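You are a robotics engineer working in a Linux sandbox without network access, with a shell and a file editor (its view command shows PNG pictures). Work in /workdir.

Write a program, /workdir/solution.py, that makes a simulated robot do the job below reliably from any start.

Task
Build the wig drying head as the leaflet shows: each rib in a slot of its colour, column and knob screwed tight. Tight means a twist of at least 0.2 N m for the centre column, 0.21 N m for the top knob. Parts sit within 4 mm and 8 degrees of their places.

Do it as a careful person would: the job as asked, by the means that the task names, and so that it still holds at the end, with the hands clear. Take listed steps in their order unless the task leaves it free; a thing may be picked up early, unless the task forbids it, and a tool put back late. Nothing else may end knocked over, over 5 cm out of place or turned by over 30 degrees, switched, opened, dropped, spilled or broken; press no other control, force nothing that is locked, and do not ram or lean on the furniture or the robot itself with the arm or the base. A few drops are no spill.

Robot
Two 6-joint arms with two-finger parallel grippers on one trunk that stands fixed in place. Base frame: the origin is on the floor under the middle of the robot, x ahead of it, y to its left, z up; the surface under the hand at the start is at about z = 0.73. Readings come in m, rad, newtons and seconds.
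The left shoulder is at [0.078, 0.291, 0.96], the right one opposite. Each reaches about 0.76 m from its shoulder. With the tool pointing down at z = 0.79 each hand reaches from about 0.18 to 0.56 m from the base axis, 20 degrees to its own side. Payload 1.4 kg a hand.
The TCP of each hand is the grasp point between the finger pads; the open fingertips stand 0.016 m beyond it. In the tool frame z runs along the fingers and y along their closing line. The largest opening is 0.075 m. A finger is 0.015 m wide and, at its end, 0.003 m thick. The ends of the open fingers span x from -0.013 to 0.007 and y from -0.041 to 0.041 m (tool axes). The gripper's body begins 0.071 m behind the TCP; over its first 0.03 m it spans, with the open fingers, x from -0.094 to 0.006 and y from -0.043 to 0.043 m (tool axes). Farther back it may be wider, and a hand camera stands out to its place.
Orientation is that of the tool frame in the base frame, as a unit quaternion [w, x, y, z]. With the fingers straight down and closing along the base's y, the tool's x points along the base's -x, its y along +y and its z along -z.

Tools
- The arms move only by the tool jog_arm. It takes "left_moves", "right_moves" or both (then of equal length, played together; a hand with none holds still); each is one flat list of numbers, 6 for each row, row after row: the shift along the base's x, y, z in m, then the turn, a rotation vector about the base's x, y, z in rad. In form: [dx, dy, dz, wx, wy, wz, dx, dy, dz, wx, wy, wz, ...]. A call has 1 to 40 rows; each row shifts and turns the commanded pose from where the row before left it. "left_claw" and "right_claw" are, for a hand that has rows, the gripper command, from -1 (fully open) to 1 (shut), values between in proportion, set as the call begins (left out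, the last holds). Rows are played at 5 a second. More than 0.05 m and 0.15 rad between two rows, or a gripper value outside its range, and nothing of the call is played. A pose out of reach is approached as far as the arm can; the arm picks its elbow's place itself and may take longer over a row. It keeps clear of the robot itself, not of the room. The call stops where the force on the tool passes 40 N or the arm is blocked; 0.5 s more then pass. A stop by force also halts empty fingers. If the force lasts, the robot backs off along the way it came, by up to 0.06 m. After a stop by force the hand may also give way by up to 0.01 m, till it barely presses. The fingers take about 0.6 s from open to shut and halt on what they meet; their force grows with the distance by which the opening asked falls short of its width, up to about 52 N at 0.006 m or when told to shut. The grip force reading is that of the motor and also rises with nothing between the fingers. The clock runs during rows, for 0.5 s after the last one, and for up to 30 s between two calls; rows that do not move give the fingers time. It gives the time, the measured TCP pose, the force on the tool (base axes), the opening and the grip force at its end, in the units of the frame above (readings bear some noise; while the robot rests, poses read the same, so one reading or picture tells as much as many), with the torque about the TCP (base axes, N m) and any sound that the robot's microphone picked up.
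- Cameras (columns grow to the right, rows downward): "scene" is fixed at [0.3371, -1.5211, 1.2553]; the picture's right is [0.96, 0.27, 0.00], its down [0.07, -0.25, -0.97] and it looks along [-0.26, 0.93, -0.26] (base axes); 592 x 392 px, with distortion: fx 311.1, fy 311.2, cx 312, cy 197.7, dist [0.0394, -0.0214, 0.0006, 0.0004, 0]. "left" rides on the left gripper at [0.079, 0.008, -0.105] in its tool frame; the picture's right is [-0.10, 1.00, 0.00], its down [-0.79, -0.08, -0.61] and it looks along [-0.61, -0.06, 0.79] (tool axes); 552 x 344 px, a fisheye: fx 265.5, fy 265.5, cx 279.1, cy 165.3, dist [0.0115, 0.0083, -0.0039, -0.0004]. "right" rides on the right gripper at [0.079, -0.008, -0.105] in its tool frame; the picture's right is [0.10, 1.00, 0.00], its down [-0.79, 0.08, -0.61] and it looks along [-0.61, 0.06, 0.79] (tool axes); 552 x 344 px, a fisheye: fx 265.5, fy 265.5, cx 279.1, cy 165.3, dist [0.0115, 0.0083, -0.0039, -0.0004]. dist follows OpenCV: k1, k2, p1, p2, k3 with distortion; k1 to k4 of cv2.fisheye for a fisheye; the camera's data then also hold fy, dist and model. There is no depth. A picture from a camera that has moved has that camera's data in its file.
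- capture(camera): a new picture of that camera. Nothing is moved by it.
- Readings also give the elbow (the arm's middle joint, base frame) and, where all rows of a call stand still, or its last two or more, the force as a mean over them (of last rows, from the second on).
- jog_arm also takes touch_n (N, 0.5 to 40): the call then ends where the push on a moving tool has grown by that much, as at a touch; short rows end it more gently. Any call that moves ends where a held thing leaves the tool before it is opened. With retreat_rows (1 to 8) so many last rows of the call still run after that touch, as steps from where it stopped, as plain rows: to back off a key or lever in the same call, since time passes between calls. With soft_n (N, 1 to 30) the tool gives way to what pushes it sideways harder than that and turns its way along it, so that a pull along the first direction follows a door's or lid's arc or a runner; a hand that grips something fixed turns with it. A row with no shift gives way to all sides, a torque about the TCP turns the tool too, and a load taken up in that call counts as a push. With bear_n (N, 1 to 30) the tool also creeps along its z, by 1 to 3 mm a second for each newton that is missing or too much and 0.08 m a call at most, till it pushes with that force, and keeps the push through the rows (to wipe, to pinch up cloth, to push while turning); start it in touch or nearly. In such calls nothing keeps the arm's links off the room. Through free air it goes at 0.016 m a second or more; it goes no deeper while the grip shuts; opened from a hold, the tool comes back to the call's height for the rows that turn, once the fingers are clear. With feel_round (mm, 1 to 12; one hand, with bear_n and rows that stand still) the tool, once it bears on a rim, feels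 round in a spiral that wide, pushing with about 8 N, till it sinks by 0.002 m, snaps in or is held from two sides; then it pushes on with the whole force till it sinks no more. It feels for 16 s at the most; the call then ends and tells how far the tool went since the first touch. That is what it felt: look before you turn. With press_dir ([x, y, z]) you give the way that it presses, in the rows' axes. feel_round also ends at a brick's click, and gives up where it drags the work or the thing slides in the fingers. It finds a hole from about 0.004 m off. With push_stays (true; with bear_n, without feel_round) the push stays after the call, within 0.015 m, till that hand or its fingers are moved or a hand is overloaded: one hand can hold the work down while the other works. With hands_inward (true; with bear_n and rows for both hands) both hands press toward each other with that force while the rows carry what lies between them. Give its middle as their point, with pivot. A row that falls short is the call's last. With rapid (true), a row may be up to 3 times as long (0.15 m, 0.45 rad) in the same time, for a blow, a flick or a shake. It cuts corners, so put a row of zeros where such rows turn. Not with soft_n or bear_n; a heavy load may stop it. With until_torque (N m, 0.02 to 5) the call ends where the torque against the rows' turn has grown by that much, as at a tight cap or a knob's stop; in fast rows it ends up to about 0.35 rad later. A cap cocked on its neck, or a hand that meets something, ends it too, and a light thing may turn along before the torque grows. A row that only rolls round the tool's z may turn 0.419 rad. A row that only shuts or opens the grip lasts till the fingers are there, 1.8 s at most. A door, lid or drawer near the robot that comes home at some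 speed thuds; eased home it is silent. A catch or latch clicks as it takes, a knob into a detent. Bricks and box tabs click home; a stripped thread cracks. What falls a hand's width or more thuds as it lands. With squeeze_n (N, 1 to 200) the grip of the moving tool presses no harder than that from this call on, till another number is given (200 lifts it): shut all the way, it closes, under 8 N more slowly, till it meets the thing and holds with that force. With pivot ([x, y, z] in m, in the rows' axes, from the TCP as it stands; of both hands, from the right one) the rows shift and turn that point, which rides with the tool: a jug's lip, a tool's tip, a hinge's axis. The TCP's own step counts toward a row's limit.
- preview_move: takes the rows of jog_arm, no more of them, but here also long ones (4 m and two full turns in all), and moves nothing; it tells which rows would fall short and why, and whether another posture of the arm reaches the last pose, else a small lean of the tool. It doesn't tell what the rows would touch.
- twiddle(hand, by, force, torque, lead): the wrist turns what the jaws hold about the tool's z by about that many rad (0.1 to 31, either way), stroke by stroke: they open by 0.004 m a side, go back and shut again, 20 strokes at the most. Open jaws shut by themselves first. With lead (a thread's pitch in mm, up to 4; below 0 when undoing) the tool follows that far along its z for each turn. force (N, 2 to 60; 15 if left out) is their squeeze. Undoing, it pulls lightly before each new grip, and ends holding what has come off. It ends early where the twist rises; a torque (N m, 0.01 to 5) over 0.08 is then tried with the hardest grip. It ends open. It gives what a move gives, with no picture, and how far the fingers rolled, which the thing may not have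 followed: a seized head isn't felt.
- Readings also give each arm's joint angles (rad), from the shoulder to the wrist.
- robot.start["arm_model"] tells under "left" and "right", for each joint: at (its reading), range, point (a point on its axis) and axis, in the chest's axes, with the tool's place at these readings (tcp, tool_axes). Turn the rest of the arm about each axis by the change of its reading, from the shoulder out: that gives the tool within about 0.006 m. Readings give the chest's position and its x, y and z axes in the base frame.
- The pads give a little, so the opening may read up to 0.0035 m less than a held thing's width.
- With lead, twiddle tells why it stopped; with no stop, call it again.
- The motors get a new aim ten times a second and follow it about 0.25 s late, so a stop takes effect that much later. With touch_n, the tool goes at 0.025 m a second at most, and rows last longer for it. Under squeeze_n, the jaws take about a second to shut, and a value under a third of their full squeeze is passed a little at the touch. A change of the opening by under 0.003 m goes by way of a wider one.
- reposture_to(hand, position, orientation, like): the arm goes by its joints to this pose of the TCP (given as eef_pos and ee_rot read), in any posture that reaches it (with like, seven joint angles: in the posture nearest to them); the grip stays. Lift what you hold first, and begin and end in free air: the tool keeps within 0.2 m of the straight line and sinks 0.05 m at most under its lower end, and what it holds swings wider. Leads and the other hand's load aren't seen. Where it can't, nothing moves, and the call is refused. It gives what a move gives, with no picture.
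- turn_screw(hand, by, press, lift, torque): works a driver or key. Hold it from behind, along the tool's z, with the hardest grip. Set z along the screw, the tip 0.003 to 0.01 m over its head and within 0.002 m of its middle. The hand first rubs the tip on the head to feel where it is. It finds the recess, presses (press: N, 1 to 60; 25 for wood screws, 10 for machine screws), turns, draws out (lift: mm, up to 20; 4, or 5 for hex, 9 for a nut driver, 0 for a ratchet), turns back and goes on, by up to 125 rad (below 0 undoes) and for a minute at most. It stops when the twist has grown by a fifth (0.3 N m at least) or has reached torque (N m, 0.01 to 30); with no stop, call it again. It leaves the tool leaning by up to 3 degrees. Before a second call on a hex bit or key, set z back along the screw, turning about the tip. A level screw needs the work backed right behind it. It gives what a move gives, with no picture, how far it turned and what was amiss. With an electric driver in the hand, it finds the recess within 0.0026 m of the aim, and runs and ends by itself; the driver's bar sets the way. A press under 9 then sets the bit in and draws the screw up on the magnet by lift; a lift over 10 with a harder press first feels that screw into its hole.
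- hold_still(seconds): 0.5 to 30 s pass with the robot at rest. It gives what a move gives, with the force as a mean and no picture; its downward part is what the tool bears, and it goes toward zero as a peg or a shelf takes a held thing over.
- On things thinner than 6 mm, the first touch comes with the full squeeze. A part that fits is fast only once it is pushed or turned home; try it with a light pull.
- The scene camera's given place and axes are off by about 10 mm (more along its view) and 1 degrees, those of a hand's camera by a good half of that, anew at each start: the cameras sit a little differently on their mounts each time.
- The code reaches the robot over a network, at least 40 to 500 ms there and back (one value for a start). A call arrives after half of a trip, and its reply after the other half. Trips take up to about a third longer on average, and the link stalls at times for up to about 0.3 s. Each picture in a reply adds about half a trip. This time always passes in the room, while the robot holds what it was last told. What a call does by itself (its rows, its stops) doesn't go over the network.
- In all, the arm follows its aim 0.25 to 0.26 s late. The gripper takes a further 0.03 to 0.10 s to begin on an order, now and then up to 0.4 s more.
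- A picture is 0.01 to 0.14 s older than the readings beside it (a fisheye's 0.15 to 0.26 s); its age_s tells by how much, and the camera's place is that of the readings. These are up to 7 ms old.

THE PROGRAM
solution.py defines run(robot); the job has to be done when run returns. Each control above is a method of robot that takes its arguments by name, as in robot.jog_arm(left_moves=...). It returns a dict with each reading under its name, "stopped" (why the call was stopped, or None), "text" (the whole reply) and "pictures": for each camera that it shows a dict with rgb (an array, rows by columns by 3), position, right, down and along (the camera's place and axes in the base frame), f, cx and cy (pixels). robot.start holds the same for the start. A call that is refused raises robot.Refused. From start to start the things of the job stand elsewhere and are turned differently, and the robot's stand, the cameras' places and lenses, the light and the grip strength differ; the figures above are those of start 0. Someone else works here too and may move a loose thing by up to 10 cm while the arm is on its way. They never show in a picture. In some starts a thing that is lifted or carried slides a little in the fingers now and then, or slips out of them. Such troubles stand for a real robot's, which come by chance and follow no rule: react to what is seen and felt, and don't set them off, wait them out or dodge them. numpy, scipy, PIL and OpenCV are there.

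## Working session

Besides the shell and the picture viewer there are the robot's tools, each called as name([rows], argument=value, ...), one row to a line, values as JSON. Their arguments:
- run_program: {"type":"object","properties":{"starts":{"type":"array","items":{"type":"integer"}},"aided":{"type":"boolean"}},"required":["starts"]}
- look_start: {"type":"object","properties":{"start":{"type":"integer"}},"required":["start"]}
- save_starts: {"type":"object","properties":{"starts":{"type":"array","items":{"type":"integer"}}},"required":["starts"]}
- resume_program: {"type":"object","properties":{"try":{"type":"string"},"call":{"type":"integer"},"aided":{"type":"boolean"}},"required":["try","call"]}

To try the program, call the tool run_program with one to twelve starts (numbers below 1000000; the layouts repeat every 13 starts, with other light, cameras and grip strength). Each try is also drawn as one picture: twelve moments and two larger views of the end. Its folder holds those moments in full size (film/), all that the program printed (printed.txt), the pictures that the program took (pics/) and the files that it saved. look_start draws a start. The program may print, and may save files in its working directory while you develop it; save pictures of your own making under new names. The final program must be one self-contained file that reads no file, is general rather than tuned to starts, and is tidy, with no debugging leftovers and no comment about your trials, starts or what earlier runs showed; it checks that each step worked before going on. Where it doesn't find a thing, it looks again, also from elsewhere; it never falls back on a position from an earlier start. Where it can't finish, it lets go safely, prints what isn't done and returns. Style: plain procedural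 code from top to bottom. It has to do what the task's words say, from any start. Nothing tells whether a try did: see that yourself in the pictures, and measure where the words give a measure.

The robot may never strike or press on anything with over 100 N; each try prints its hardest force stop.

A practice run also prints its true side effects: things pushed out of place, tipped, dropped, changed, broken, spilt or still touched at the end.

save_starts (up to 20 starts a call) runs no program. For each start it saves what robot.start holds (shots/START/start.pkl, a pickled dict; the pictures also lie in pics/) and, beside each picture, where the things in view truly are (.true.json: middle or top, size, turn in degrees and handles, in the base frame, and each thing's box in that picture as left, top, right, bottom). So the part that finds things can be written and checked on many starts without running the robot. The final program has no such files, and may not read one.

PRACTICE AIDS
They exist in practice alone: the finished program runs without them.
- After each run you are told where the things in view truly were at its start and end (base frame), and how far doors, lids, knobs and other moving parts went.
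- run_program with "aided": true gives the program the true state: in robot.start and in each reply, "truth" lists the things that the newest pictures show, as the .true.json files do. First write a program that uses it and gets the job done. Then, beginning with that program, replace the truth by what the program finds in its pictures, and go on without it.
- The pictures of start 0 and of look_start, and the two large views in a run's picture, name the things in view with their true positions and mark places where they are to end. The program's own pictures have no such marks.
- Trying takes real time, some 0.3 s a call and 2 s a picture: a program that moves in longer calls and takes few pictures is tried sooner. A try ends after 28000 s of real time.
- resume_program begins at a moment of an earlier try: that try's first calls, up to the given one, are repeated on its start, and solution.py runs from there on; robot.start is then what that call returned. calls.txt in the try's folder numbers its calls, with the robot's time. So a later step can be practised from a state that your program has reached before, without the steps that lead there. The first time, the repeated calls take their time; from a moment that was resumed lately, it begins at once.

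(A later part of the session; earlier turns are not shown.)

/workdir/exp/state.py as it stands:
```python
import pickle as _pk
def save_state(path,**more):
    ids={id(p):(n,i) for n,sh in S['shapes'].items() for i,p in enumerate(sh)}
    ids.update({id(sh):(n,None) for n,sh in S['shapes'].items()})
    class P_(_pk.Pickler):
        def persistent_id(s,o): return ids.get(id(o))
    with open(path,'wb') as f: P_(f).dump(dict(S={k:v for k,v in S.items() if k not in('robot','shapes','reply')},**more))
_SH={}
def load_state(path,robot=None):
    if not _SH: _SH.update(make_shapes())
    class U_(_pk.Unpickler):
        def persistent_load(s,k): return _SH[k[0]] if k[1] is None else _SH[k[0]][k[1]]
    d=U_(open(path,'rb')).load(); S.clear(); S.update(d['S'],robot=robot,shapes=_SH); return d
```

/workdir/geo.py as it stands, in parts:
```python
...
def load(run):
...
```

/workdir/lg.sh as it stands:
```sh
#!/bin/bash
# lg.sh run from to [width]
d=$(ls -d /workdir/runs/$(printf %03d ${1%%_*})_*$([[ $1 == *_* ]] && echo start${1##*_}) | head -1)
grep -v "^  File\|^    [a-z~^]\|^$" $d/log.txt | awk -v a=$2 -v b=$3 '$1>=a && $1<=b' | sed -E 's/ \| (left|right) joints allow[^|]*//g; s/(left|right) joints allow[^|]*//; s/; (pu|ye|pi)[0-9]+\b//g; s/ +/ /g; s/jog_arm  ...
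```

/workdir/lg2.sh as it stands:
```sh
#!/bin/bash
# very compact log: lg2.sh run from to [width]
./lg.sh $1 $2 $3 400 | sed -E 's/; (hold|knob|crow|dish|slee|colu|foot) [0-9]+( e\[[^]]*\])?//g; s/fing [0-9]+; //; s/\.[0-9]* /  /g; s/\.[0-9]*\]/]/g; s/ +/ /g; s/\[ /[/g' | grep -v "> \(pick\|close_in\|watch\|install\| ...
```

View /workdir/start0/pics/000_scene.png

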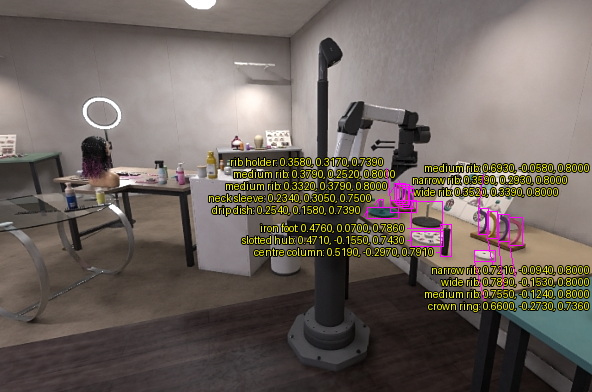

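```bash
cd /workdir; cat cr.py | head -40; python3 cr.py 28_9 90:hub:0,0,25:28 152:hub:0,0,25:28; ./lg2.sh 28_9 20 165 110
```

```text
"""cr.py run n:thing:x,y,z ... -> zoomed crops"""
exec(open('dev.py').read())
ims=[]
for a in sys.argv[2:]:
    n,name,p,*w=a.split(':'); w=int(w[0]) if w else 50
    hand,pic,tr=load_look(sys.argv[1],int(n)); v=blind_view(hand)
    t=S['held'][name] if name in HANDS else named(name)[0]
    u,vv=project(v,put(pose(t),np.array([eval(p)])*MM))[0]
    im=cv2.getRectSubPix(np.ascontiguousarray(pic['rgb'][:,:,::-1]),(2*w,2*w),(float(u),float(vv)))
    im=cv2.resize(im,(560,560),interpolation=cv2.INTER_CUBIC)[::-1,::-1]
    ims.append((255*(im/255.)**.55).astype(np.uint8))
tile(ims,min(len(ims),3))
 20 43 l 1 [250 156 757] F [-2 1 1] op 49 
 21 44 l 1 [250 156 757] F [-0 1 0] op 32 
 22 44 l 1 [250 156 757] F [1 -0 -0] op 32 
 23 46 l 3 [254 154 780] F [1 0 -2] op 32 
 23 46 > mount left dish
 23 46 > rest right
 24 50 r 14 [303 -315 1040] F [2 -0 0] op 75 
 25 54 l 19 [465 71 883] F [-3 3 -0] op 32 
 26 61 r 13 [383 -123 858] F [0 -1 2 ] op 75 
 27 61 look r hub 60 e[-1 -8 0]
 28 61 look l hub 67 e[-0 -8 0]
 28 61 > thread_in left dish foot
 28 61 > line_up left dish
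 29 66 l 8 [461 62 856] F [0 -0 0] op 32 
 30 68 l 8 [462 62 858] F [0 -0 0] op 32 
 31 68 look r hub 61 e[-0 -8 0]
 32 68 look l hub 68 e[-0 -8 0]
 33 72 l 8 [462 61 857] F [0 -1 1] op 32 
 34 74 l 8 [465 61 862] F [-0 0 1] op 32 
 35 77 l 8 [464 61 859] F [0 0 1 ] op 32 
 36 77 look r hub 63 e[-0 -8 0]
 37 77 look l hub 68 e[-0 -8 0]
 38 80 l 2 [463 61 855] F [-4 6 2] op 32 
 39 83 l 12 [467 65 842] F [4 -3 -1] op 32 
 39 83 standing [-1 -1 70] lean 0.4
 40 85 l 8 [466 64 773] F [-1 1 3] op 32 
 41 86 l 1 [467 64 774 ] F [1 -3 -0] op 32 
 42 88 l 1 [467 64 774 ] F [-1 0 -0] op 44 
 43 89 l 3 [460 56 808 ] F [1 0 -2] op 44 
 44 89 look r hub 64 e[-0 -8 0]
 44 89 standing [-0 0 0] lean 0.5
 44 89 done 1 dish clock 89 cpu 33
 44 89 > bring_foot
 45 95 l 17 [465 68 858] F [-0 1 0] op 30 
 46 95 look l hub 99 e[-1 -8 0]
 47 96 l 2 [465 71 834 ] F [-0 -0 0] op 30 
 48 96 look l hub 99 e[-1 -8 0]
 49 98 l 2 [465 67 814] F [-3 2 0] op 30 
 50 99 l 1 [470 66 813] F [-7 3 0] op 30 
 51 100 l 1 [468 67 811] F [7 -3 -0] op 30 
 52 101 l 1 [468 67 811] F [0 -0 0] op 14 
 53 102 l 1 [467 67 810] F [-5 2 -0] op 14 
 54 104 l 8 [464 68 816] F [-4 1 -18] op 14 
 55 107 l 12 [316 46 815 ] F [6 -4 -18] op 14 
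 56 109 l 6 [311 47 811] F [4 -2 3] op 14 
 57 109 l 1 [312 48 811] F [-0 1 -1] op 14 
 58 111 l 1 [312 48 811] F [0 0 -0] op 29 
 59 112 l 3 [312 53 846] F [0 -0 -2 ] op 29 
 60 112 look l hub 99 e[-1 -8 0]
 60 112 done 2 foot clock 112 cpu 36
 61 122 l 28 [250 341 811 ] F [-0 -0 3] op 48 
 62 122 look l fing 67
 63 124 l 2 [250 342 783] F [-0 -0 2] op 48 
 64 124 look l fing 71
 65 126 l 2 [250 344 763] F [0 -0 3] op 48 
 66 127 l 1 [254 344 766] F [-1 -1 -1] op 48 
 67 128 l 1 [256 345 767] F [-0 -0 0] op 28 
 68 129 l 1 [256 345 767] F [-0 -0 -0] op 28 
 69 130 l 3 [257 345 791] F [-0 -0 -2] op 28 
 69 130 > mount left sleeve
 70 135 l 17 [317 44 892] F [-3 2 -1] op 28 
 71 139 r 6 [288 -65 935] F [1 0 -1 ] op 75 
 72 139 look r fing 75
 73 139 look l hub 79 e[-1 -7 -0]
 73 139 > thread_in left sleeve foot
 73 139 > line_up left sleeve
 74 143 l 8 [310 43 870] F [0 -0 0] op 28 
 75 143 look r fing 88
 76 143 look l hub 84 e[-1 -7 -0]
 77 147 l 7 [309 43 870] F [2 -0 0] op 28 
 78 147 look r fing 85
 79 147 look l hub 85 e[-1 -7 -0]
 80 149 l 2 [308 43 866] F [0 0 4] op 28 
 81 152 l 12 [316 44 857] F [5 -2 -0] op 28 
 81 152 standing [0 -0 55] lean 0.2
 82 154 l 6 [315 43 802] F [1 0 6] op 28 
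 83 155 l 1 [315 44 803] F [1 -0 -1] op 28 
 84 156 l 1 [315 44 803 ] F [0 -0 -0] op 41 
 85 157 l 3 [317 43 839] F [-1 0 -1] op 41 
 86 157 look r fing 75
 86 157 standing [-0 -0 0] lean 0.2
 86 157 done 3 sleeve clock 157 cpu 48
 87 166 r 18 [476 -170 806] F [-5 -0 0] op 52 
 88 166 look r hub 90 e[-1 -7 -0]
 89 168 r 2 [479 -170 782] F [2 0 1] op 52 
 90 168 look r hub 90 e[-1 -7 -0]
 91 170 r 2 [477 -170 760] F [1 0 1] op 52 
 92 171 r 1 [478 -169 760] F [-1 -0 2] op 35 
 93 172 r 1 [478 -170 760] F [-1 -0 -0] op 35 
 94 173 r 3 [476 -171 780] F [-0 -0 -2] op 35 
 94 173 > mount right hub
 94 173 > rest left
 95 176 l 11 [292 319 1038] F [2 -0 1] op 41 
 96 179 r 11 [306 48 881] F [0 0 -0] op 35 
 97 186 l 14 [345 181 922] F [0 0 2] op 74 
 98 186 look l hub 91 e[2 -3 0]
 99 186 look r hub 77 e[1 -3 0]
 99 186 > thread_in right hub foot
 99 186 > line_up right hub
 100 190 r 9 [309 42 872] F [1 -0 5] op 35 
 101 192 r 6 [310 43 872] F [2 -0 9 ] op 35 
 102 194 r 8 [309 47 858] F [0 -0 2] op 35 
 103 194 look l hub 86 e[1 -4 -0]
 104 194 look r hub 79 e[2 -3 -0]
 105 198 r 8 [309 45 860] F [-0 -1 4] op 35 
 106 200 r 8 [308 45 860] F [0 2 1] op 35 
 107 202 r 8 [308 44 863 ] F [0 0 0] op 35 
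 108 202 look l hub 85 e[2 -3 0]
 109 202 look r hub 79 e[1 -2 1]
 110 206 r 8 [309 44 866] F [0 0 0] op 35 
 111 208 r 8 [309 43 864] F [1 2 0] op 35 
 112 210 r 8 [312 42 873] F [3 3 5] op 35 
 113 210 look l hub 92 e[1 -3 0]
 114 210 look r hub 79 e[2 -3 0]
 115 214 r 6 [311 43 872] F [1 -0 7] op 35 
 116 216 r 6 [311 43 872] F [0 -2 9] op 35 
 117 218 r 6 [311 43 872] F [3 -0 11] op 35 
 118 219 r 6 [311 44 871] F [2 -1 14] op 35 
 119 219 look l hub 92 e[1 -3 -0]
 120 219 look r hub 78 e[2 -3 -0]
 121 222 r 2 [307 46 858] F [2 0 11] op 35 
 122 225 r 11 [310 49 859] F [1 1 11] op 35 
 122 225 standing [-1 0 26 ] lean 0.9
 123 226 r 1 [308 50 859] F [1 -1 7 ] op 35 
 124 226 r 1 [307 50 860] F [1 0 1 ] op 35 
 124 226 > line_up right hub
 125 229 r 8 [307 46 859] F [1 1 9 ] op 35 
 126 231 r 8 [308 45 859] F [1 1 6] op 35 
 127 233 r 8 [308 44 859] F [1 0 5] op 35 
 128 233 look l hub 77 e[2 -3 0]
 129 233 look r hub 65 e[1 -2 0]
 130 237 r 8 [308 44 859] F [1 3 3] op 35 
 131 239 r 8 [309 43 860] F [1 1 1 ] op 35 
 132 241 r 8 [309 43 861] F [0 2 2 ] op 35 
 133 241 look l hub 80 e[2 -3 0]
 134 241 look r hub 80 e[1 -2 0]
 135 245 r 8 [309 42 865] F [-0 1 1 ] op 35 
 136 247 r 8 [309 42 864] F [-0 2 1 ] op 35 
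 137 250 r 8 [309 42 864] F [-0 2 0] op 35 
 138 250 look l hub 92 e[2 -2 0]
 139 250 look r hub 81 e[2 -2 0]
 140 253 r 8 [310 42 865] F [-0 2 -0] op 35 
 141 255 r 8 [309 42 864] F [-2 1 -0] op 35 
 142 258 r 8 [310 42 864] F [-2 -0 -0] op 35 
 143 258 look l hub 91 e[1 -2 0]
 144 258 look r hub 81 e[2 -2 0]
 145 261 r 8 [310 42 865] F [0 3 1] op 35 
 146 263 r 2 [310 43 859] F [1 3 4] op 35 
 147 265 r 11 [314 46 853] F [0 5 -0] op 35 
 147 265 standing [-0 1 19] lean 0.6
 148 267 r 3 [313 47 834] F [1 3 4] op 35 
 149 267 r 1 [313 46 835] F [-2 1 -1 ] op 35 
 150 268 r 1 [318 40 834] F [0 0 -0] op 47 
 151 270 r 3 [321 29 870] F [-2 -1 -1] op 47 
 152 270 look l hub 77 e[2 -3 -0]
 152 270 standing [0 0 0] lean 0.2
 152 270 done 4 hub clock 270 cpu 70
 153 277 r 13 [503 -330 869] F [0 -0 1] op 41 
 154 277 look r fing 84
 155 278 r 2 [508 -324 844] F [-0 0 1] op 41 
 156 278 look r fing 86
 157 280 r 2 [519 -323 828] F [2 0 0 ] op 41 
 158 281 r 1 [517 -320 824 ] F [-2 -0 1] op 41 
 159 282 r 1 [518 -319 827] F [1 -0 -2] op 41 
 160 283 r 1 [519 -318 828] F [-0 0 -0] op 23 
 161 284 r 1 [519 -320 828] F [-0 0 -0] op 23 
 162 285 r 3 [516 -321 848] F [-1 0 -2] op 23 
 162 285 > mount right column
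 163 289 r 15 [307 43 950] F [2 5 0] op 23 
 164 306 l 28 [203 103 988] F [0 -0 -0] op 74 
 165 306 look l hub 97 e[2 -4 0]
```

View /workdir/v/a.png

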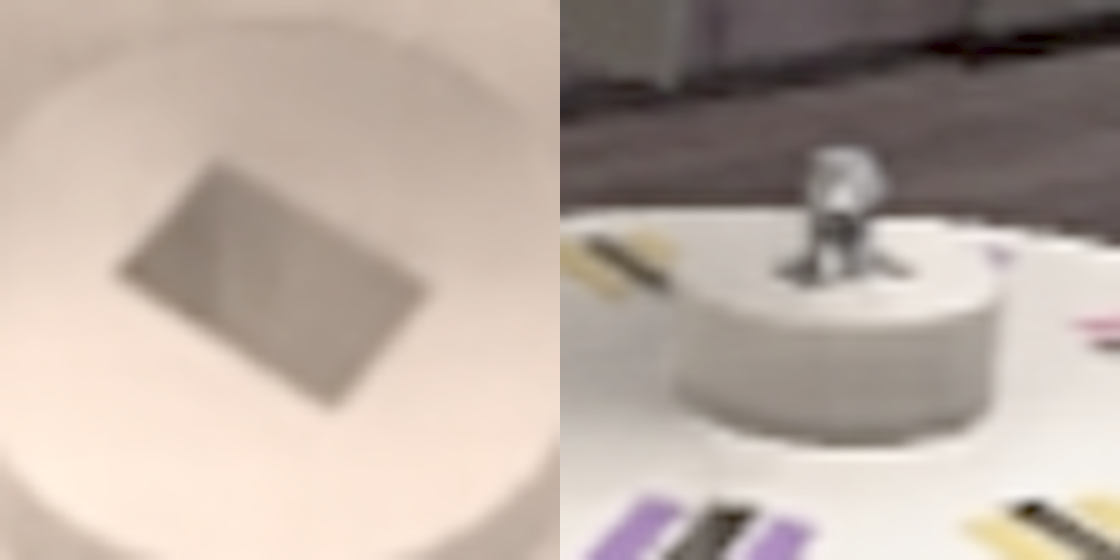

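```bash
cd /workdir; ./lg2.sh 28_9 165 300 110
```

```text
 165 306 look l hub 97 e[2 -4 0]
 166 306 look r hub 84 e[2 -3 0]
 166 306 > thread_in right column foot
 166 306 > line_up right column
 167 310 r 9 [307 28 941] F [0 -0 1] op 23 
 168 313 r 8 [308 29 943 ] F [-0 -1 -0] op 23 
 169 315 r 8 [308 30 945] F [0 -0 0] op 23 
 170 315 look l hub 98 e[2 -3 0]
 171 315 look r hub 88 e[2 -3 0]
 172 318 r 8 [306 33 942] F [0 0 0] op 23 
 173 321 r 8 [308 32 944] F [-0 -0 0] op 23 
 174 323 r 8 [307 33 945] F [0 0 1] op 23 
 175 323 look l hub 95 e[2 -3 0]
 176 323 look r hub 86 e[2 -3 0]
 177 327 r 8 [309 32 943] F [0 0 0] op 23 
 178 327 look l hub 97 e[3 -3 0]
 179 327 look r hub 88 e[2 -3 0]
 180 330 r 8 [307 31 944 ] F [1 0 0 ] op 23 
 181 330 look l hub 97 e[2 -3 0]
 182 330 look r hub 87 e[3 -3 0]
 183 333 r 3 [309 31 937] F [-0 0 2] op 23 
 184 336 r 11 [315 45 933] F [4 4 3] op 23 
 184 336 standing [1 -0 6] lean 0.6
 185 337 r 2 [314 46 932] F [0 -1 4] op 23 
 186 338 r 1 [314 46 933] F [-2 -4 -2] op 23 
 187 339 r 1 [314 47 934 ] F [0 0 0] op 36 
 188 341 r 3 [312 38 971] F [0 1 -0] op 36 
 189 341 look l hub 96 e[2 -3 0]
 189 341 standing [0 -0 5] lean 0.3
 189 341 done 5 column clock 341 cpu 92
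 189 341 > screw_home column
 189 341 > rest right
 190 348 r 13 [303 -318 1040] F [1 1 1] op 36 
 191 353 l 18 [320 47 956] F [-4 2 -2] op 46 
 192 353 look l hub 89 e[1 -3 0]
 193 355 l 3 [318 47 918] F [-0 -2 0] op 46 
 194 355 look l hub 86 e[1 -3 1]
 195 357 l 3 [318 49 918] F [-3 1 -1] op 46 
 196 366 l 33 [316 49 921 ] F [3 -4 1] op 24 Tz 0 g 18 
 196 366 standing [0 -0 6 ] lean 0.3
 197 373 l 29 [317 45 918] F [3 -2 0] op 47 
 198 382 l 33 [317 50 919] F [1 1 0 ] op 24 Tz 0 g 18 
 198 382 standing [0 -0 5] lean 0.3
 199 389 l 29 [319 47 918] F [3 -1 0] op 46 
 200 398 l 33 [315 49 919] F [3 -3 1] op 24 Tz 0 g 18 
 200 398 standing [0 -0 4] lean 0.3
 201 405 l 29 [319 47 918] F [3 -2 0] op 47 
 202 414 l 33 [316 49 919] F [1 -1 0] op 24 Tz 0 g 18 
 202 414 standing [0 -0 3] lean 0.3
 203 421 l 29 [319 47 916] F [3 -2 0] op 47 
 204 430 l 33 [316 49 918] F [2 -3 1] op 24 Tz 0 g 18 
 204 430 standing [0 -0 3 ] lean 0.3
 205 437 l 29 [318 47 916] F [4 -2 1] op 47 
 206 446 l 33 [317 50 917] F [0 -0 0] op 24 Tz 0 g 18 
 206 446 standing [0 -0 2] lean 0.3
 207 453 l 29 [319 46 916] F [5 -3 1] op 45 
 208 461 l 33 [317 50 917] F [1 -3 0] op 24 Tz 0 g 18 
 209 466 l 17 [317 47 914] F [4 -4 0] op 46 
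 210 470 l 13 [315 44 916] F [1 -1 0] op 24 Tz 0 g 24 
 211 472 l 9 [316 44 916 ] F [-0 0 0 ] op 47 left hand out of reach, approached as far as the arm can: row 1 (
 212 473 l 2 [316 44 916 ] F [-1 -0 -0] op 47 Tz 0 g 0 
 213 474 l 3 [315 48 956] F [-1 1 -1] op 47 
 214 474 look l hub 90 e[1 -2 1]
 214 474 TROUBLE the left hand was stopped: out of reach
 214 474 Traceback (most recent call last):
 214 474 > screw_home column
 215 483 l 22 [318 51 956] F [2 -3 1] op 47 
 216 483 look l hub 86 e[1 -2 1]
 217 485 l 3 [316 49 919] F [2 -0 2] op 47 
 218 485 look l hub 87 e[1 -2 1]
 219 487 l 3 [317 48 919] F [0 -1 0 ] op 47 
 220 496 l 33 [320 54 921] F [5 -5 2] op 24 Tz 0 g 20 
 221 501 l 17 [315 50 917] F [4 -6 0] op 46 
 222 506 l 13 [314 48 918] F [-0 -0 -0] op 24 Tz 0 g 22 
 223 507 l 2 [314 51 917] F [1 -1 -0] op 47 Tz 0 g 0 
 224 508 l 3 [313 53 954] F [1 -0 -1] op 47 
 225 508 look l hub 93 e[1 -2 1]
 225 508 done 6 screw column clock 508 cpu 104
 226 515 r 14 [705 -217 861] F [-6 0 1] op 21 
 227 515 look r fing 81
 228 517 r 2 [718 -196 860] F [-7 0 0] op 21 
 229 517 look r fing 81
 230 519 r 2 [727 -176 858] F [-11 0 1] op 21 
 231 520 r 1 [727 -178 854] F [-10 0 2] op 21 
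 232 521 r 1 [727 -179 854] F [-6 -0 1] op 4 
 233 522 r 1 [727 -179 854] F [0 0 0] op 4 
 234 523 r 3 [727 -179 871] F [6 0 -2] op 4 
 234 523 > hand_over right pink
 234 523 > rest left
 235 528 l 15 [296 323 1042] F [4 -0 2] op 47 
 236 532 r 16 [357 52 1103] F [2 1 1] op 4 
 237 537 l 18 [385 133 1112] F [2 0 2] op 21 
 238 537 look l hub 92 e[1 -2 1]; pink 86 e[4 -5 -0]
 239 539 l 3 [401 117 1092] F [0 0 3] op 21 
 240 539 look l hub 94 e[1 -2 1]; pink 78 e[4 -5 -1]
 241 541 l 2 [415 107 1080] F [-1 -0 0] op 21 
 242 541 l 1 [415 103 1081] F [2 -0 0] op 21 
 243 542 l 1 [416 103 1081] F [3 -1 2] op 4 
 244 543 l 1 [416 104 1081] F [-1 -1 0 ] op 4 
 245 544 r 1 [357 51 1103] F [2 1 0] op 20 
 246 546 r 3 [344 18 1103] F [1 3 0] op 20 
 246 546 > mount left pink
 246 546 > rest right
 247 550 r 18 [306 -318 1037] F [-3 1 -2 ] op 20 
 248 559 l 31 [236 27 908] F [0 -0 0] op 4 
 249 566 r 13 [328 -78 907] F [0 -0 1] op 75 
 250 566 look r hub 91 e[1 -3 1]; pink 54 e[1 0 0]
 251 566 look l hub 91 e[1 -3 1]; pink 74 e[2 -1 0]
 251 566 > thread_in left pink hub
 251 566 > line_up left pink
 252 571 l 10 [240 31 901] F [-0 -1 2 ] op 4 
 253 573 l 6 [242 27 903] F [-2 -0 3] op 4 
 254 575 l 6 [242 26 903] F [-3 -1 4] op 4 
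 255 575 look r hub 90 e[1 -3 1]; pink 65 e[1 3 -0]
 256 575 look l hub 91 e[1 -3 1]; pink 78 e[3 -1 -1]
 257 579 l 6 [242 31 902] F [-4 -1 6] op 4 
 258 581 l 6 [242 32 897] F [-1 -1 2] op 4 
 259 583 l 7 [245 28 903] F [-4 -1 6] op 4 
 260 583 look r hub 91 e[1 -3 1]; pink 55 e[0 3 -0]
 261 583 look l hub 93 e[1 -3 1]; pink 83 e[2 -1 -2]
 262 588 l 7 [244 29 904] F [-4 -0 6] op 4 
 263 590 l 6 [242 29 901] F [-4 0 6] op 4 
 264 592 l 6 [242 27 902] F [-4 -0 5] op 4 
 265 592 look r hub 89 e[1 -3 1]; pink 62 e[1 2 -0]
 266 592 look l hub 92 e[1 -3 1]; pink 73 e[3 -1 -0]
 267 596 l 2 [241 27 892] F [-6 -4 8] op 4 
 268 599 l 11 [238 21 878] F [-2 4 1] op 4 
 268 599 standing [3 -0 -1] lean 1.2
 269 600 l 2 [238 21 877] F [-2 -1 9] op 4 
 270 600 l 1 [238 21 878] F [-2 0 4 ] op 4 
 271 602 l 1 [239 21 878 ] F [-0 -0 1] op 16 
 272 603 l 3 [232 19 907] F [1 -0 -1] op 16 
 273 603 look r hub 91 e[1 -3 1]; pink 58 e[1 -1 0]
 273 603 standing [-0 -0 -1] lean 0.5
 273 603 done 7 rib clock 603 cpu 129
 274 613 r 12 [667 -194 865] F [0 -0 1] op 21 
 275 613 look r fing 78
 276 615 r 3 [679 -170 860] F [-6 0 1] op 21 
 277 615 look r fing 80
 278 617 r 2 [689 -153 854] F [-8 -0 1] op 21 
 279 618 r 1 [689 -153 855] F [-5 0 -0] op 4 
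 280 619 r 1 [690 -154 855] F [-2 0 -0] op 4 
 281 620 r 3 [690 -156 875] F [-1 0 -1] op 4 
 281 620 > hand_over right purple
 282 625 r 12 [464 11 1122] F [4 3 1] op 4 
 283 635 l 31 [501 87 1086] F [-0 -0 1] op 21 
 284 635 look l hub 84 e[1 -3 1]; purp 85 e[3 -6 -1]; pink 87 e[1 -1 0]
 285 637 l 3 [505 67 1070] F [2 -0 1] op 21 
 286 637 look l hub 89 e[1 -3 1]; purp 83 e[3 -6 -1]; pink 81 e[1 -1 -0]
 287 638 l 2 [509 50 1059] F [-0 1 1] op 21 
 288 639 l 1 [508 45 1060] F [3 0 0] op 21 
 289 640 l 1 [509 43 1070] F [3 -0 0 ] op 21 
 290 641 l 1 [508 43 1070] F [2 -1 0] op 4 
 291 642 l 1 [509 44 1069] F [-0 0 -0] op 4 
 292 643 r 1 [465 10 1122] F [3 1 1 ] op 20 
 293 644 r 2 [450 -17 1138] F [3 3 3] op 20 
 293 644 > mount left purple
 294 653 l 33 [247 82 905] F [-0 -1 1] op 4 
 295 660 r 11 [256 -21 898] F [0 -1 2] op 75 
 296 660 look r hub 89 e[1 -3 1]; purp 74 e[2 -1 0]; pink 60 e[1 -2 -0]
 297 660 look l hub 98 e[2 -3 1]; purp 72 e[2 -1 1]; pink 53 e[2 -2 -0]
 297 660 > thread_in left purple hub
 297 660 > line_up left purple
 298 664 l 9 [254 82 896] F [0 1 1] op 4 
 299 666 l 6 [255 82 896] F [-1 1 2] op 4 
 300 668 l 6 [254 82 892] F [1 0 1] op 4 
```

```bash
cd /workdir; cat dev.py | head -70; ./lg.sh 28_1 1 22 200; python3 - <<'E'
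import pickle,glob
for f in sorted(glob.glob('runs/028_start1/pic_*.pkl'))[:9]:
    p,t=pickle.load(open(f,'rb'))
    print(f[-7:-4],[ {k:v for k,v in u.items() if k!='box'} for u in t if 'foot' in u['name']])
E
```

```text
"""offline helpers: exec the sources into this namespace"""
import glob, pickle, json, time, sys, os
os.environ.setdefault('OMP_NUM_THREADS','1'); os.environ.setdefault('OPENBLAS_NUM_THREADS','1')
for _f in sorted(glob.glob('/workdir/src/[a-y]_*.py')):
    exec(compile(open(_f).read(), _f, 'exec'))
np.set_printoptions(precision=2, suppress=True, linewidth=170)
NAMES={'iron foot':'foot','drip dish':'dish','neck sleeve':'sleeve','slotted hub':'hub','centre column':'column','crown ring':'crown','top knob':'knob','narrow rib':'yellow','medium rib':'purple','wide rib':'pink','rib holder':'holder'}
def truth_pose(t):
    n=NAMES[t['name']]; T=level(*t['centre'][:2],t['foot_top_z'][0],t['yaw']+(90 if n=='holder' else 0))
    if n in BULGE: T=T@level((-BULGE[n]/2-1.45)*MM)
    return n,T
def truth_of(start):
    best=[]
    for f in glob.glob(f'/workdir/shots/{start}/pics/*.true.json'):
        for t in json.load(open(f))['things']:
            if not any(b['name']==t['name'] and b['centre']==t['centre'] for b in best): best.append(t)
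    return [truth_pose(t) for t in best]
class Stub:
    class Refused(Exception): pass
    def __init__(s,start): s.start=start
def draw(rgb,view,edges=None,scale=2,text='',flip=True):
    im=cv2.resize(np.ascontiguousarray(rgb[:,:,::-1]),None,fx=scale,fy=scale,interpolation=cv2.INTER_CUBIC)
    im=(255*(im/255.)**.75).astype(np.uint8)
    if edges is None:
        solids=obstacles_to_sight()
        edges=[outline(view,t,t['shape'],solids) for t in S['things']]+[outline(view,S['tool'][view['hand']],gripper_shape(S['arm'][view['hand']]['opening'])[0],solids[:1])]
    labels=[]
    for e in edges:
        if not len(e['P']): continue
        uv=project(view,put(pose(e['node']),e['P']))
        ok=(np.abs(e['miss'])<1)&(e['good']>.3) if 'miss' in e else np.ones(len(uv),bool)
        for p,o in zip((uv+.5)*scale-.5,ok):
            cv2.circle(im,(int(p[0]*16),int(p[1]*16)),12,(0,255,0) if o else (0,0,255),-1,cv2.LINE_AA,4)
        s=e['node'].get('support')
        if s is not None: labels.append((uv.mean(0)*scale,'%s %.2f'%(e['node'].get('name','')[:4],s)))
    if flip: im=np.ascontiguousarray(im[::-1,::-1])
    for p,l in labels:
        if flip: p=np.array(im.shape[1::-1])-p
        cv2.putText(im,l,(int(p[0])-20,int(p[1])),0,.4,(255,255,0),1,cv2.LINE_AA)
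    cv2.putText(im,text,(5,16),0,.55,(0,255,255),1,cv2.LINE_AA)
    return im
def tile(ims,cols,path='/workdir/v/a.png'):
    h=max(i.shape[0] for i in ims); w=max(i.shape[1] for i in ims)
    c=np.zeros(((len(ims)+cols-1)//cols*h,cols*w,3),np.uint8)
    for k,i in enumerate(ims): c[(k//cols)*h:(k//cols)*h+i.shape[0],(k%cols)*w:(k%cols)*w+i.shape[1]]=i
    cv2.imwrite(path,c)
def take(reply):
    for h in HANDS:
        if h+'_joint angles' in reply:
            q=np.array(reply[h+'_joint angles'])[JOINTS]
            if np.abs(q-S['arm'][h]['q']).max()>.003: doubt(S['tool'][h],1.5,.25,add=True)
            S['arm'][h].update(q=q,opening=reply[h+'_opening'])
def add_truth(items,shift=3,turn=2):
    for n,T in items:
        t=new_node(S['table'],inv(pose(S['table']))@T,[shift,shift,0],[0,0,turn],name=n,shape=S['shapes'][n]); S['things'].append(t)
exec(open('/workdir/exp/state.py').read())
class Replay:
    def __init__(s,pic): s.pic=pic
    def capture(s,camera): return {'pictures':{camera:s.pic}}
def rundir(r): return glob.glob('/workdir/runs/%03d_*'%int(str(r).split('_')[0])+(str(r).split('_')[1] if '_' in str(r) else ''))[0]
def looks_of(r): return sorted(int(f[-7:-4]) if f[-8]=='_' else int(f[-8:-4]) for f in glob.glob(rundir(r)+'/pic_*.pkl'))
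def load_look(r,n):
    pic,tr=pickle.load(open(rundir(r)+'/pic_%03d.pkl'%n,'rb')); d=load_state(rundir(r)+'/look_%03d.pkl'%n,Replay(pic)); return d['hand'],pic,tr
 1 3 l 8 [ 257.3 186.8 1022. ] F [-0.6 0.4 -1.5] op 75.3 
 2 3 look l fing 91 | missing hub holder column crown knob
 3 9 l 7 [ 272.4 441.5 1021.1] F [ 1.4 -0.9 0.8] op 75.3 
 4 9 look l fing 88; foot 98 e[-14 -5 -0]; dish 100 e[-14 -0 -0]; hold 65 e[-8 -3 -0]; slee 61 e[-10 -0 -0] | missing hub holder column crown
 5 15 r 9 [ 372.6 -148.4 1016.7] F [-4.8 -2.5 -2.4] op 75.0 
 6 15 look r fing 88; foot 99 e[-5 1 0]; dish 80 e[-7 2 -0]; hold 89 e[-6 2 -0]; slee 70 e[-6 2 0]; knob 96 e[-7 4 0]
 7 22 r 5 [ 466.5 -308.9 993.2] F [-4.6 0.5 -1.3] op 75.0 
 8 22 look r fing 93; foot 98 e[-2 4 -0]; hub 80 e[ 1 5 -0]; hold 92; colu 86 e[ 4 6 -0]; crow 93 e[2 7 0]
 8 22 > look_at left
 9 25 l 5 [253.9 300.2 958.7] F [0.4 0.2 1.2] op 75.3 
 10 25 look l fing 88; foot 75 e[-2 4 0]; dish 79 e[-4 3 -0]; hold 87 e[-6 4 -0]; slee 93 e[-5 2 0]; knob 67 e[-6 4 0]; hub 61 e[ 1 5 -0]
 10 25 > look_at right
 11 28 r 5 [ 529.6 -217.3 959.5] F [-5.3 -0.1 -0.2] op 75.0 
 12 28 look r fing 97; foot 96 e[-2 4 0]; hold 90 e[-6 4 -0]; hub 100 e[ 0 4 -0]; hold 91; crow 93 e[0 7 0]
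 12 28 > inspect_post
 12 28 > look_at left
 13 32 l 8 [465.3 133.1 905.4] F [-7.4 2.1 -1.6] op 75.3 
 14 32 look l fing 82; foot 99 e[-3 4 0]; dish 66 e[-5 2 0]; hub 84 e[0 4 0]; hold 93; colu 81 e[2 5 0]; crow 92 e[1 7 1]
 14 32 > look_at right
 15 37 r 10 [486.8 14.3 861.9] F [-1.3 -0.6 0.9] op 75.0 
 16 37 look r fing 96; dish 65 e[-8 3 0]; hold 65; slee 62 e[-6 1 0]; knob 94 e[-7 3 0]
 16 37 done 0 post clock 37 cpu 18
 16 37 > install dish
 16 37 > pick left dish
 16 37 > rest right
 17 45 r 13 [ 298. -322.1 1035.5] F [ 3.7 -0.1 1. ] op 75.0 
 17 45 > close_in left dish
 18 47 l 9 [261.3 143.9 793.5] F [0.3 0.7 1.2] op 48.8 
 19 47 look l fing 68; dish 99 e[-6 2 0]; hold 100 e[-7 3 0]
 20 50 l 2 [254.2 146.8 771.7] F [ 1.5 -1.3 0.8] op 48.8 
 21 50 look l fing 48; dish 91 e[-6 2 0]; hold 98 e[-7 3 0]
 22 51 l 2 [250.3 151.1 753. ] F [ 0.1 -0.9 1.2] op 48.8 
002 [{'name': 'iron foot', 'centre': [0.47, 0.065, 0.786], 'size': [0.144, 0.144, 0.112], 'yaw': -55.0, 'tilt': 0, 'foot_top_z': [0.73, 0.842]}]
004 [{'name': 'iron foot', 'centre': [0.47, 0.065, 0.786], 'size': [0.144, 0.144, 0.112], 'yaw': -55.0, 'tilt': 0, 'foot_top_z': [0.73, 0.842]}]
006 [{'name': 'iron foot', 'centre': [0.47, 0.065, 0.786], 'size': [0.144, 0.144, 0.112], 'yaw': -55.0, 'tilt': 0, 'foot_top_z': [0.73, 0.842]}]
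008 [{'name': 'iron foot', 'centre': [0.47, 0.065, 0.786], 'size': [0.144, 0.144, 0.112], 'yaw': -55.0, 'tilt': 0, 'foot_top_z': [0.73, 0.842]}]
010 [{'name': 'iron foot', 'centre': [0.47, 0.065, 0.786], 'size': [0.144, 0.144, 0.112], 'yaw': -55.0, 'tilt': 0, 'foot_top_z': [0.73, 0.842]}]
012 [{'name': 'iron foot', 'centre': [0.47, 0.065, 0.786], 'size': [0.144, 0.144, 0.112], 'yaw': -55.0, 'tilt': 0, 'foot_top_z': [0.73, 0.842]}]
014 [{'name': 'iron foot', 'centre': [0.47, 0.065, 0.786], 'size': [0.144, 0.144, 0.112], 'yaw': -55.0, 'tilt': 0, 'foot_top_z': [0.73, 0.842]}]
016 [{'name': 'iron foot', 'centre': [0.458, 0.0, 0.786], 'size': [0.144, 0.144, 0.112], 'yaw': -59.0, 'tilt': 0, 'foot_top_z': [0.73, 0.842]}]
019 [{'name': 'iron foot', 'centre': [0.458, 0.0, 0.786], 'size': [0.144, 0.144, 0.112], 'yaw': -59.0, 'tilt': 0, 'foot_top_z': [0.73, 0.842]}]
```

```bash
cd /workdir; cat fake.py; cat exp/state.py; cat lg.sh
```

```text
"""planner test: kinematic fake robot, perfect knowledge"""
exec(open("/workdir/dev.py").read())
import traceback
class Fake:
    class Refused(Exception): pass
    def __init__(s,start): s.start=start; s.clock=0; s.calls=0; s.looks=0; s.open={h:.075 for h in HANDS}; s.width=None
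    def preview_move(s,**k): return {'text':'ok'}
    def jog_arm(s,**k):
        s.calls+=1; r={'stopped':None,'text':''}
        for h in HANDS:
            a=S['arm'][h]; q=a['q']
            if h+'_moves' in k:
                rows=np.reshape(k[h+'_moves'],(-1,6)); s.clock+=len(rows)*.2+.8
                assert norm(rows[:,:3],axis=1).max()<=.05 and norm(rows[:,3:],axis=1).max()<=.15
                q=a['goal']
            if h+'_claw' in k:
                s.open[h]=(1-k[h+'_claw'])/2*OPEN or s.width-.001
            T=chain(h,q[None])[0][0]; x,y,z,w=Rotation.from_matrix(T[:3,:3]).as_quat()
            s.turns=getattr(s,'turns',0)+('squeeze_n' in k); r[h+'_torque']=[0,0,.5*(s.turns>14)]
            r.update({h+'_joint angles':np.insert(q,2,0),h+'_eef_pos':T[:3,3],h+'_ee_rot':[w,x,y,z],h+'_opening':s.open[h]})
        return r
def look(hand):
    S['robot'].looks+=1
    for t in S['things']: t['support']=1
    S['P']=S['P']*.3
    return blind_view(hand)
def read_post(v):
    f=the('foot'); f['shape']=[f['shape'][0],S['shapes']['post'][0],f['shape'][2]]
_fw=find_way
def find_way(*a):
    t=time.time(); w=_fw(*a)
    if time.time()-t>1.5 or len(w)>3: print('      way %.1f s'%(time.time()-t),len(w))
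    return w
_ci=close_in
def close_in(hand,thing,grip,width,eyes):
    S['robot'].width=width; T=pose(thing)@grip; q=joints_for(hand,T)
    print('   take',hand[0],thing['name'],'at',(grip[:3,3]*1e3).round(),'pitch %.0f head %.0f'%(np.degrees(np.arccos(-T[2,2])),np.degrees(np.arctan2(T[1,2]-T[1,0],T[0,2]-T[0,0]))),T[:3,3],'room',q[1],flush=True)
    _ci(hand,thing,grip,width,eyes)
_ls=longest_stroke
def longest_stroke(t,o):
    r=_ls(t,o); S['robot'].width=o-.022; S['robot'].turns=0; print('   stroke',r[0],r[1][[0,-1]],r[2]); return r
_ti=thread_in
def thread_in(hand,thing,base,seat):
    T=over_seat(thing,base,seat,0); q=joints_for(hand,T); o=pose(S['camera'][OTHER[hand]])[:3,3]-pose(thing)[:3,3]
    print('   put ',hand[0],'slot %.0f'%yaw_of(pose(base)@seat),'pitch %.0f head %.0f'%(np.degrees(np.arccos(-T[2,2])),np.degrees(np.arctan2(T[1,2]-T[1,0],T[0,2]-T[0,0]))),'room',q[1],'gaps',clearance(hand,q[0],load=np.zeros((0,3)),fine=True)[0]*1e3,'eye',o*1e3,flush=True)
    _ti(hand,thing,base,seat)
def setup(k):
    s=pickle.load(open(f'shots/{k}/start.pkl','rb')); R=Fake(s); wake(R); tr=truth_of(k)
    add_=[(n,T) for n,T in tr if n not in BULGE and n!='holder']
    if not any(n=='knob' for n,_ in add_): add_.append(('knob',level(.18,.42,TABLE)))
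    if not any(n=='sleeve' for n,_ in add_): add_.append(('sleeve',level(.22,.30,TABLE)))
    for n,T in add_:
        t=new_thing(n,S['table'],inv(pose(S['table']))@T,[1,1,0],[0,0,1]); t['proof']=[0,0]; S['things'].append(t)
    for side in (1,-1):
        ribs=[(n,T) for n,T in tr if n in BULGE and T[1,3]*side>.1*side]
        assert len(ribs)==4,(k,side,len(ribs))
        H=level(*np.mean([T[:2,3] for _,T in ribs],0),TABLE,yaw_of(ribs[0][1]))@level(.004)
        h=new_thing('holder',S['table'],inv(pose(S['table']))@H,[1,1,0],[0,0,1]); h.update(proof=[0,0],read=True); S['things'].append(h)
        S['things']+=[new_thing(n,h,inv(H)@T,.4,1) for n,T in ribs]
    return R
def prebuilt(yaw=None):
    f=the('foot'); read_post(None)
    bearing = np.degrees(np.arctan2(*(WORKPLACE - S["arm"]["left"]["base"][:2])[::-1])); y=yaw_of(pose(f)); y+=(bearing - y) % 45 - 22.5
    f['place']=level(*WORKPLACE,0,y if yaw is None else yaw)
    for n in ('dish','sleeve','hub','column'): attach(the(n),f,free_seats(n)[0],1,1)
    for h in HANDS: S['arm'][h].update(dict.fromkeys(('q','aim','goal'),reachable(h, pointing([.3, .32 * (1 if h=='left' else -1), 1.04], 0, 10))[0]))
if __name__=='__main__':
  for k in map(int,sys.argv[1:]):
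    R=setup(k); t0=time.time(); PRE=os.environ.get('PRE')
    if PRE: prebuilt()
    try:
        for st in STEPS[7 if PRE else 0:]:
            t1=time.time(); c=R.clock; do(st); print(k,st,'cpu %.1f sim %.0f'%(time.time()-t1,R.clock-c),flush=True)
    except Trouble as e: print('TROUBLE',k,st,e); print(''.join(traceback.format_tb(e.__traceback__)[-4:]))
    print('total',k,'cpu %.0f sim %.0f calls %d looks %d'%(time.time()-t0,R.clock,R.calls,R.looks))
import pickle as _pk
def save_state(path,**more):
    ids={id(p):(n,i) for n,sh in S['shapes'].items() for i,p in enumerate(sh)}
    ids.update({id(sh):(n,None) for n,sh in S['shapes'].items()})
    class P_(_pk.Pickler):
        def persistent_id(s,o): return ids.get(id(o))
    with open(path,'wb') as f: P_(f).dump(dict(S={k:v for k,v in S.items() if k not in('robot','shapes','reply')},**more))
_SH={}
def load_state(path,robot=None):
    if not _SH: _SH.update(make_shapes())
    class U_(_pk.Unpickler):
        def persistent_load(s,k): return _SH[k[0]] if k[1] is None else _SH[k[0]][k[1]]
    d=U_(open(path,'rb')).load(); S.clear(); S.update(d['S'],robot=robot,shapes=_SH); return d
#!/bin/bash
# lg.sh run from to [width]
d=$(ls -d /workdir/runs/$(printf %03d ${1%%_*})_*$([[ $1 == *_* ]] && echo start${1##*_}) | head -1)
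grep -v "^  File\|^    [a-z~^]\|^$" $d/log.txt | awk -v a=$2 -v b=$3 '$1>=a && $1<=b' | sed -E 's/ \| (left|right) joints allow[^|]*//g; s/(left|right) joints allow[^|]*//; s/; (pu|ye|pi)[0-9]+\b//g; s/ +/ /g; s/jog_arm //' | cut -c1-${4:-170}
```

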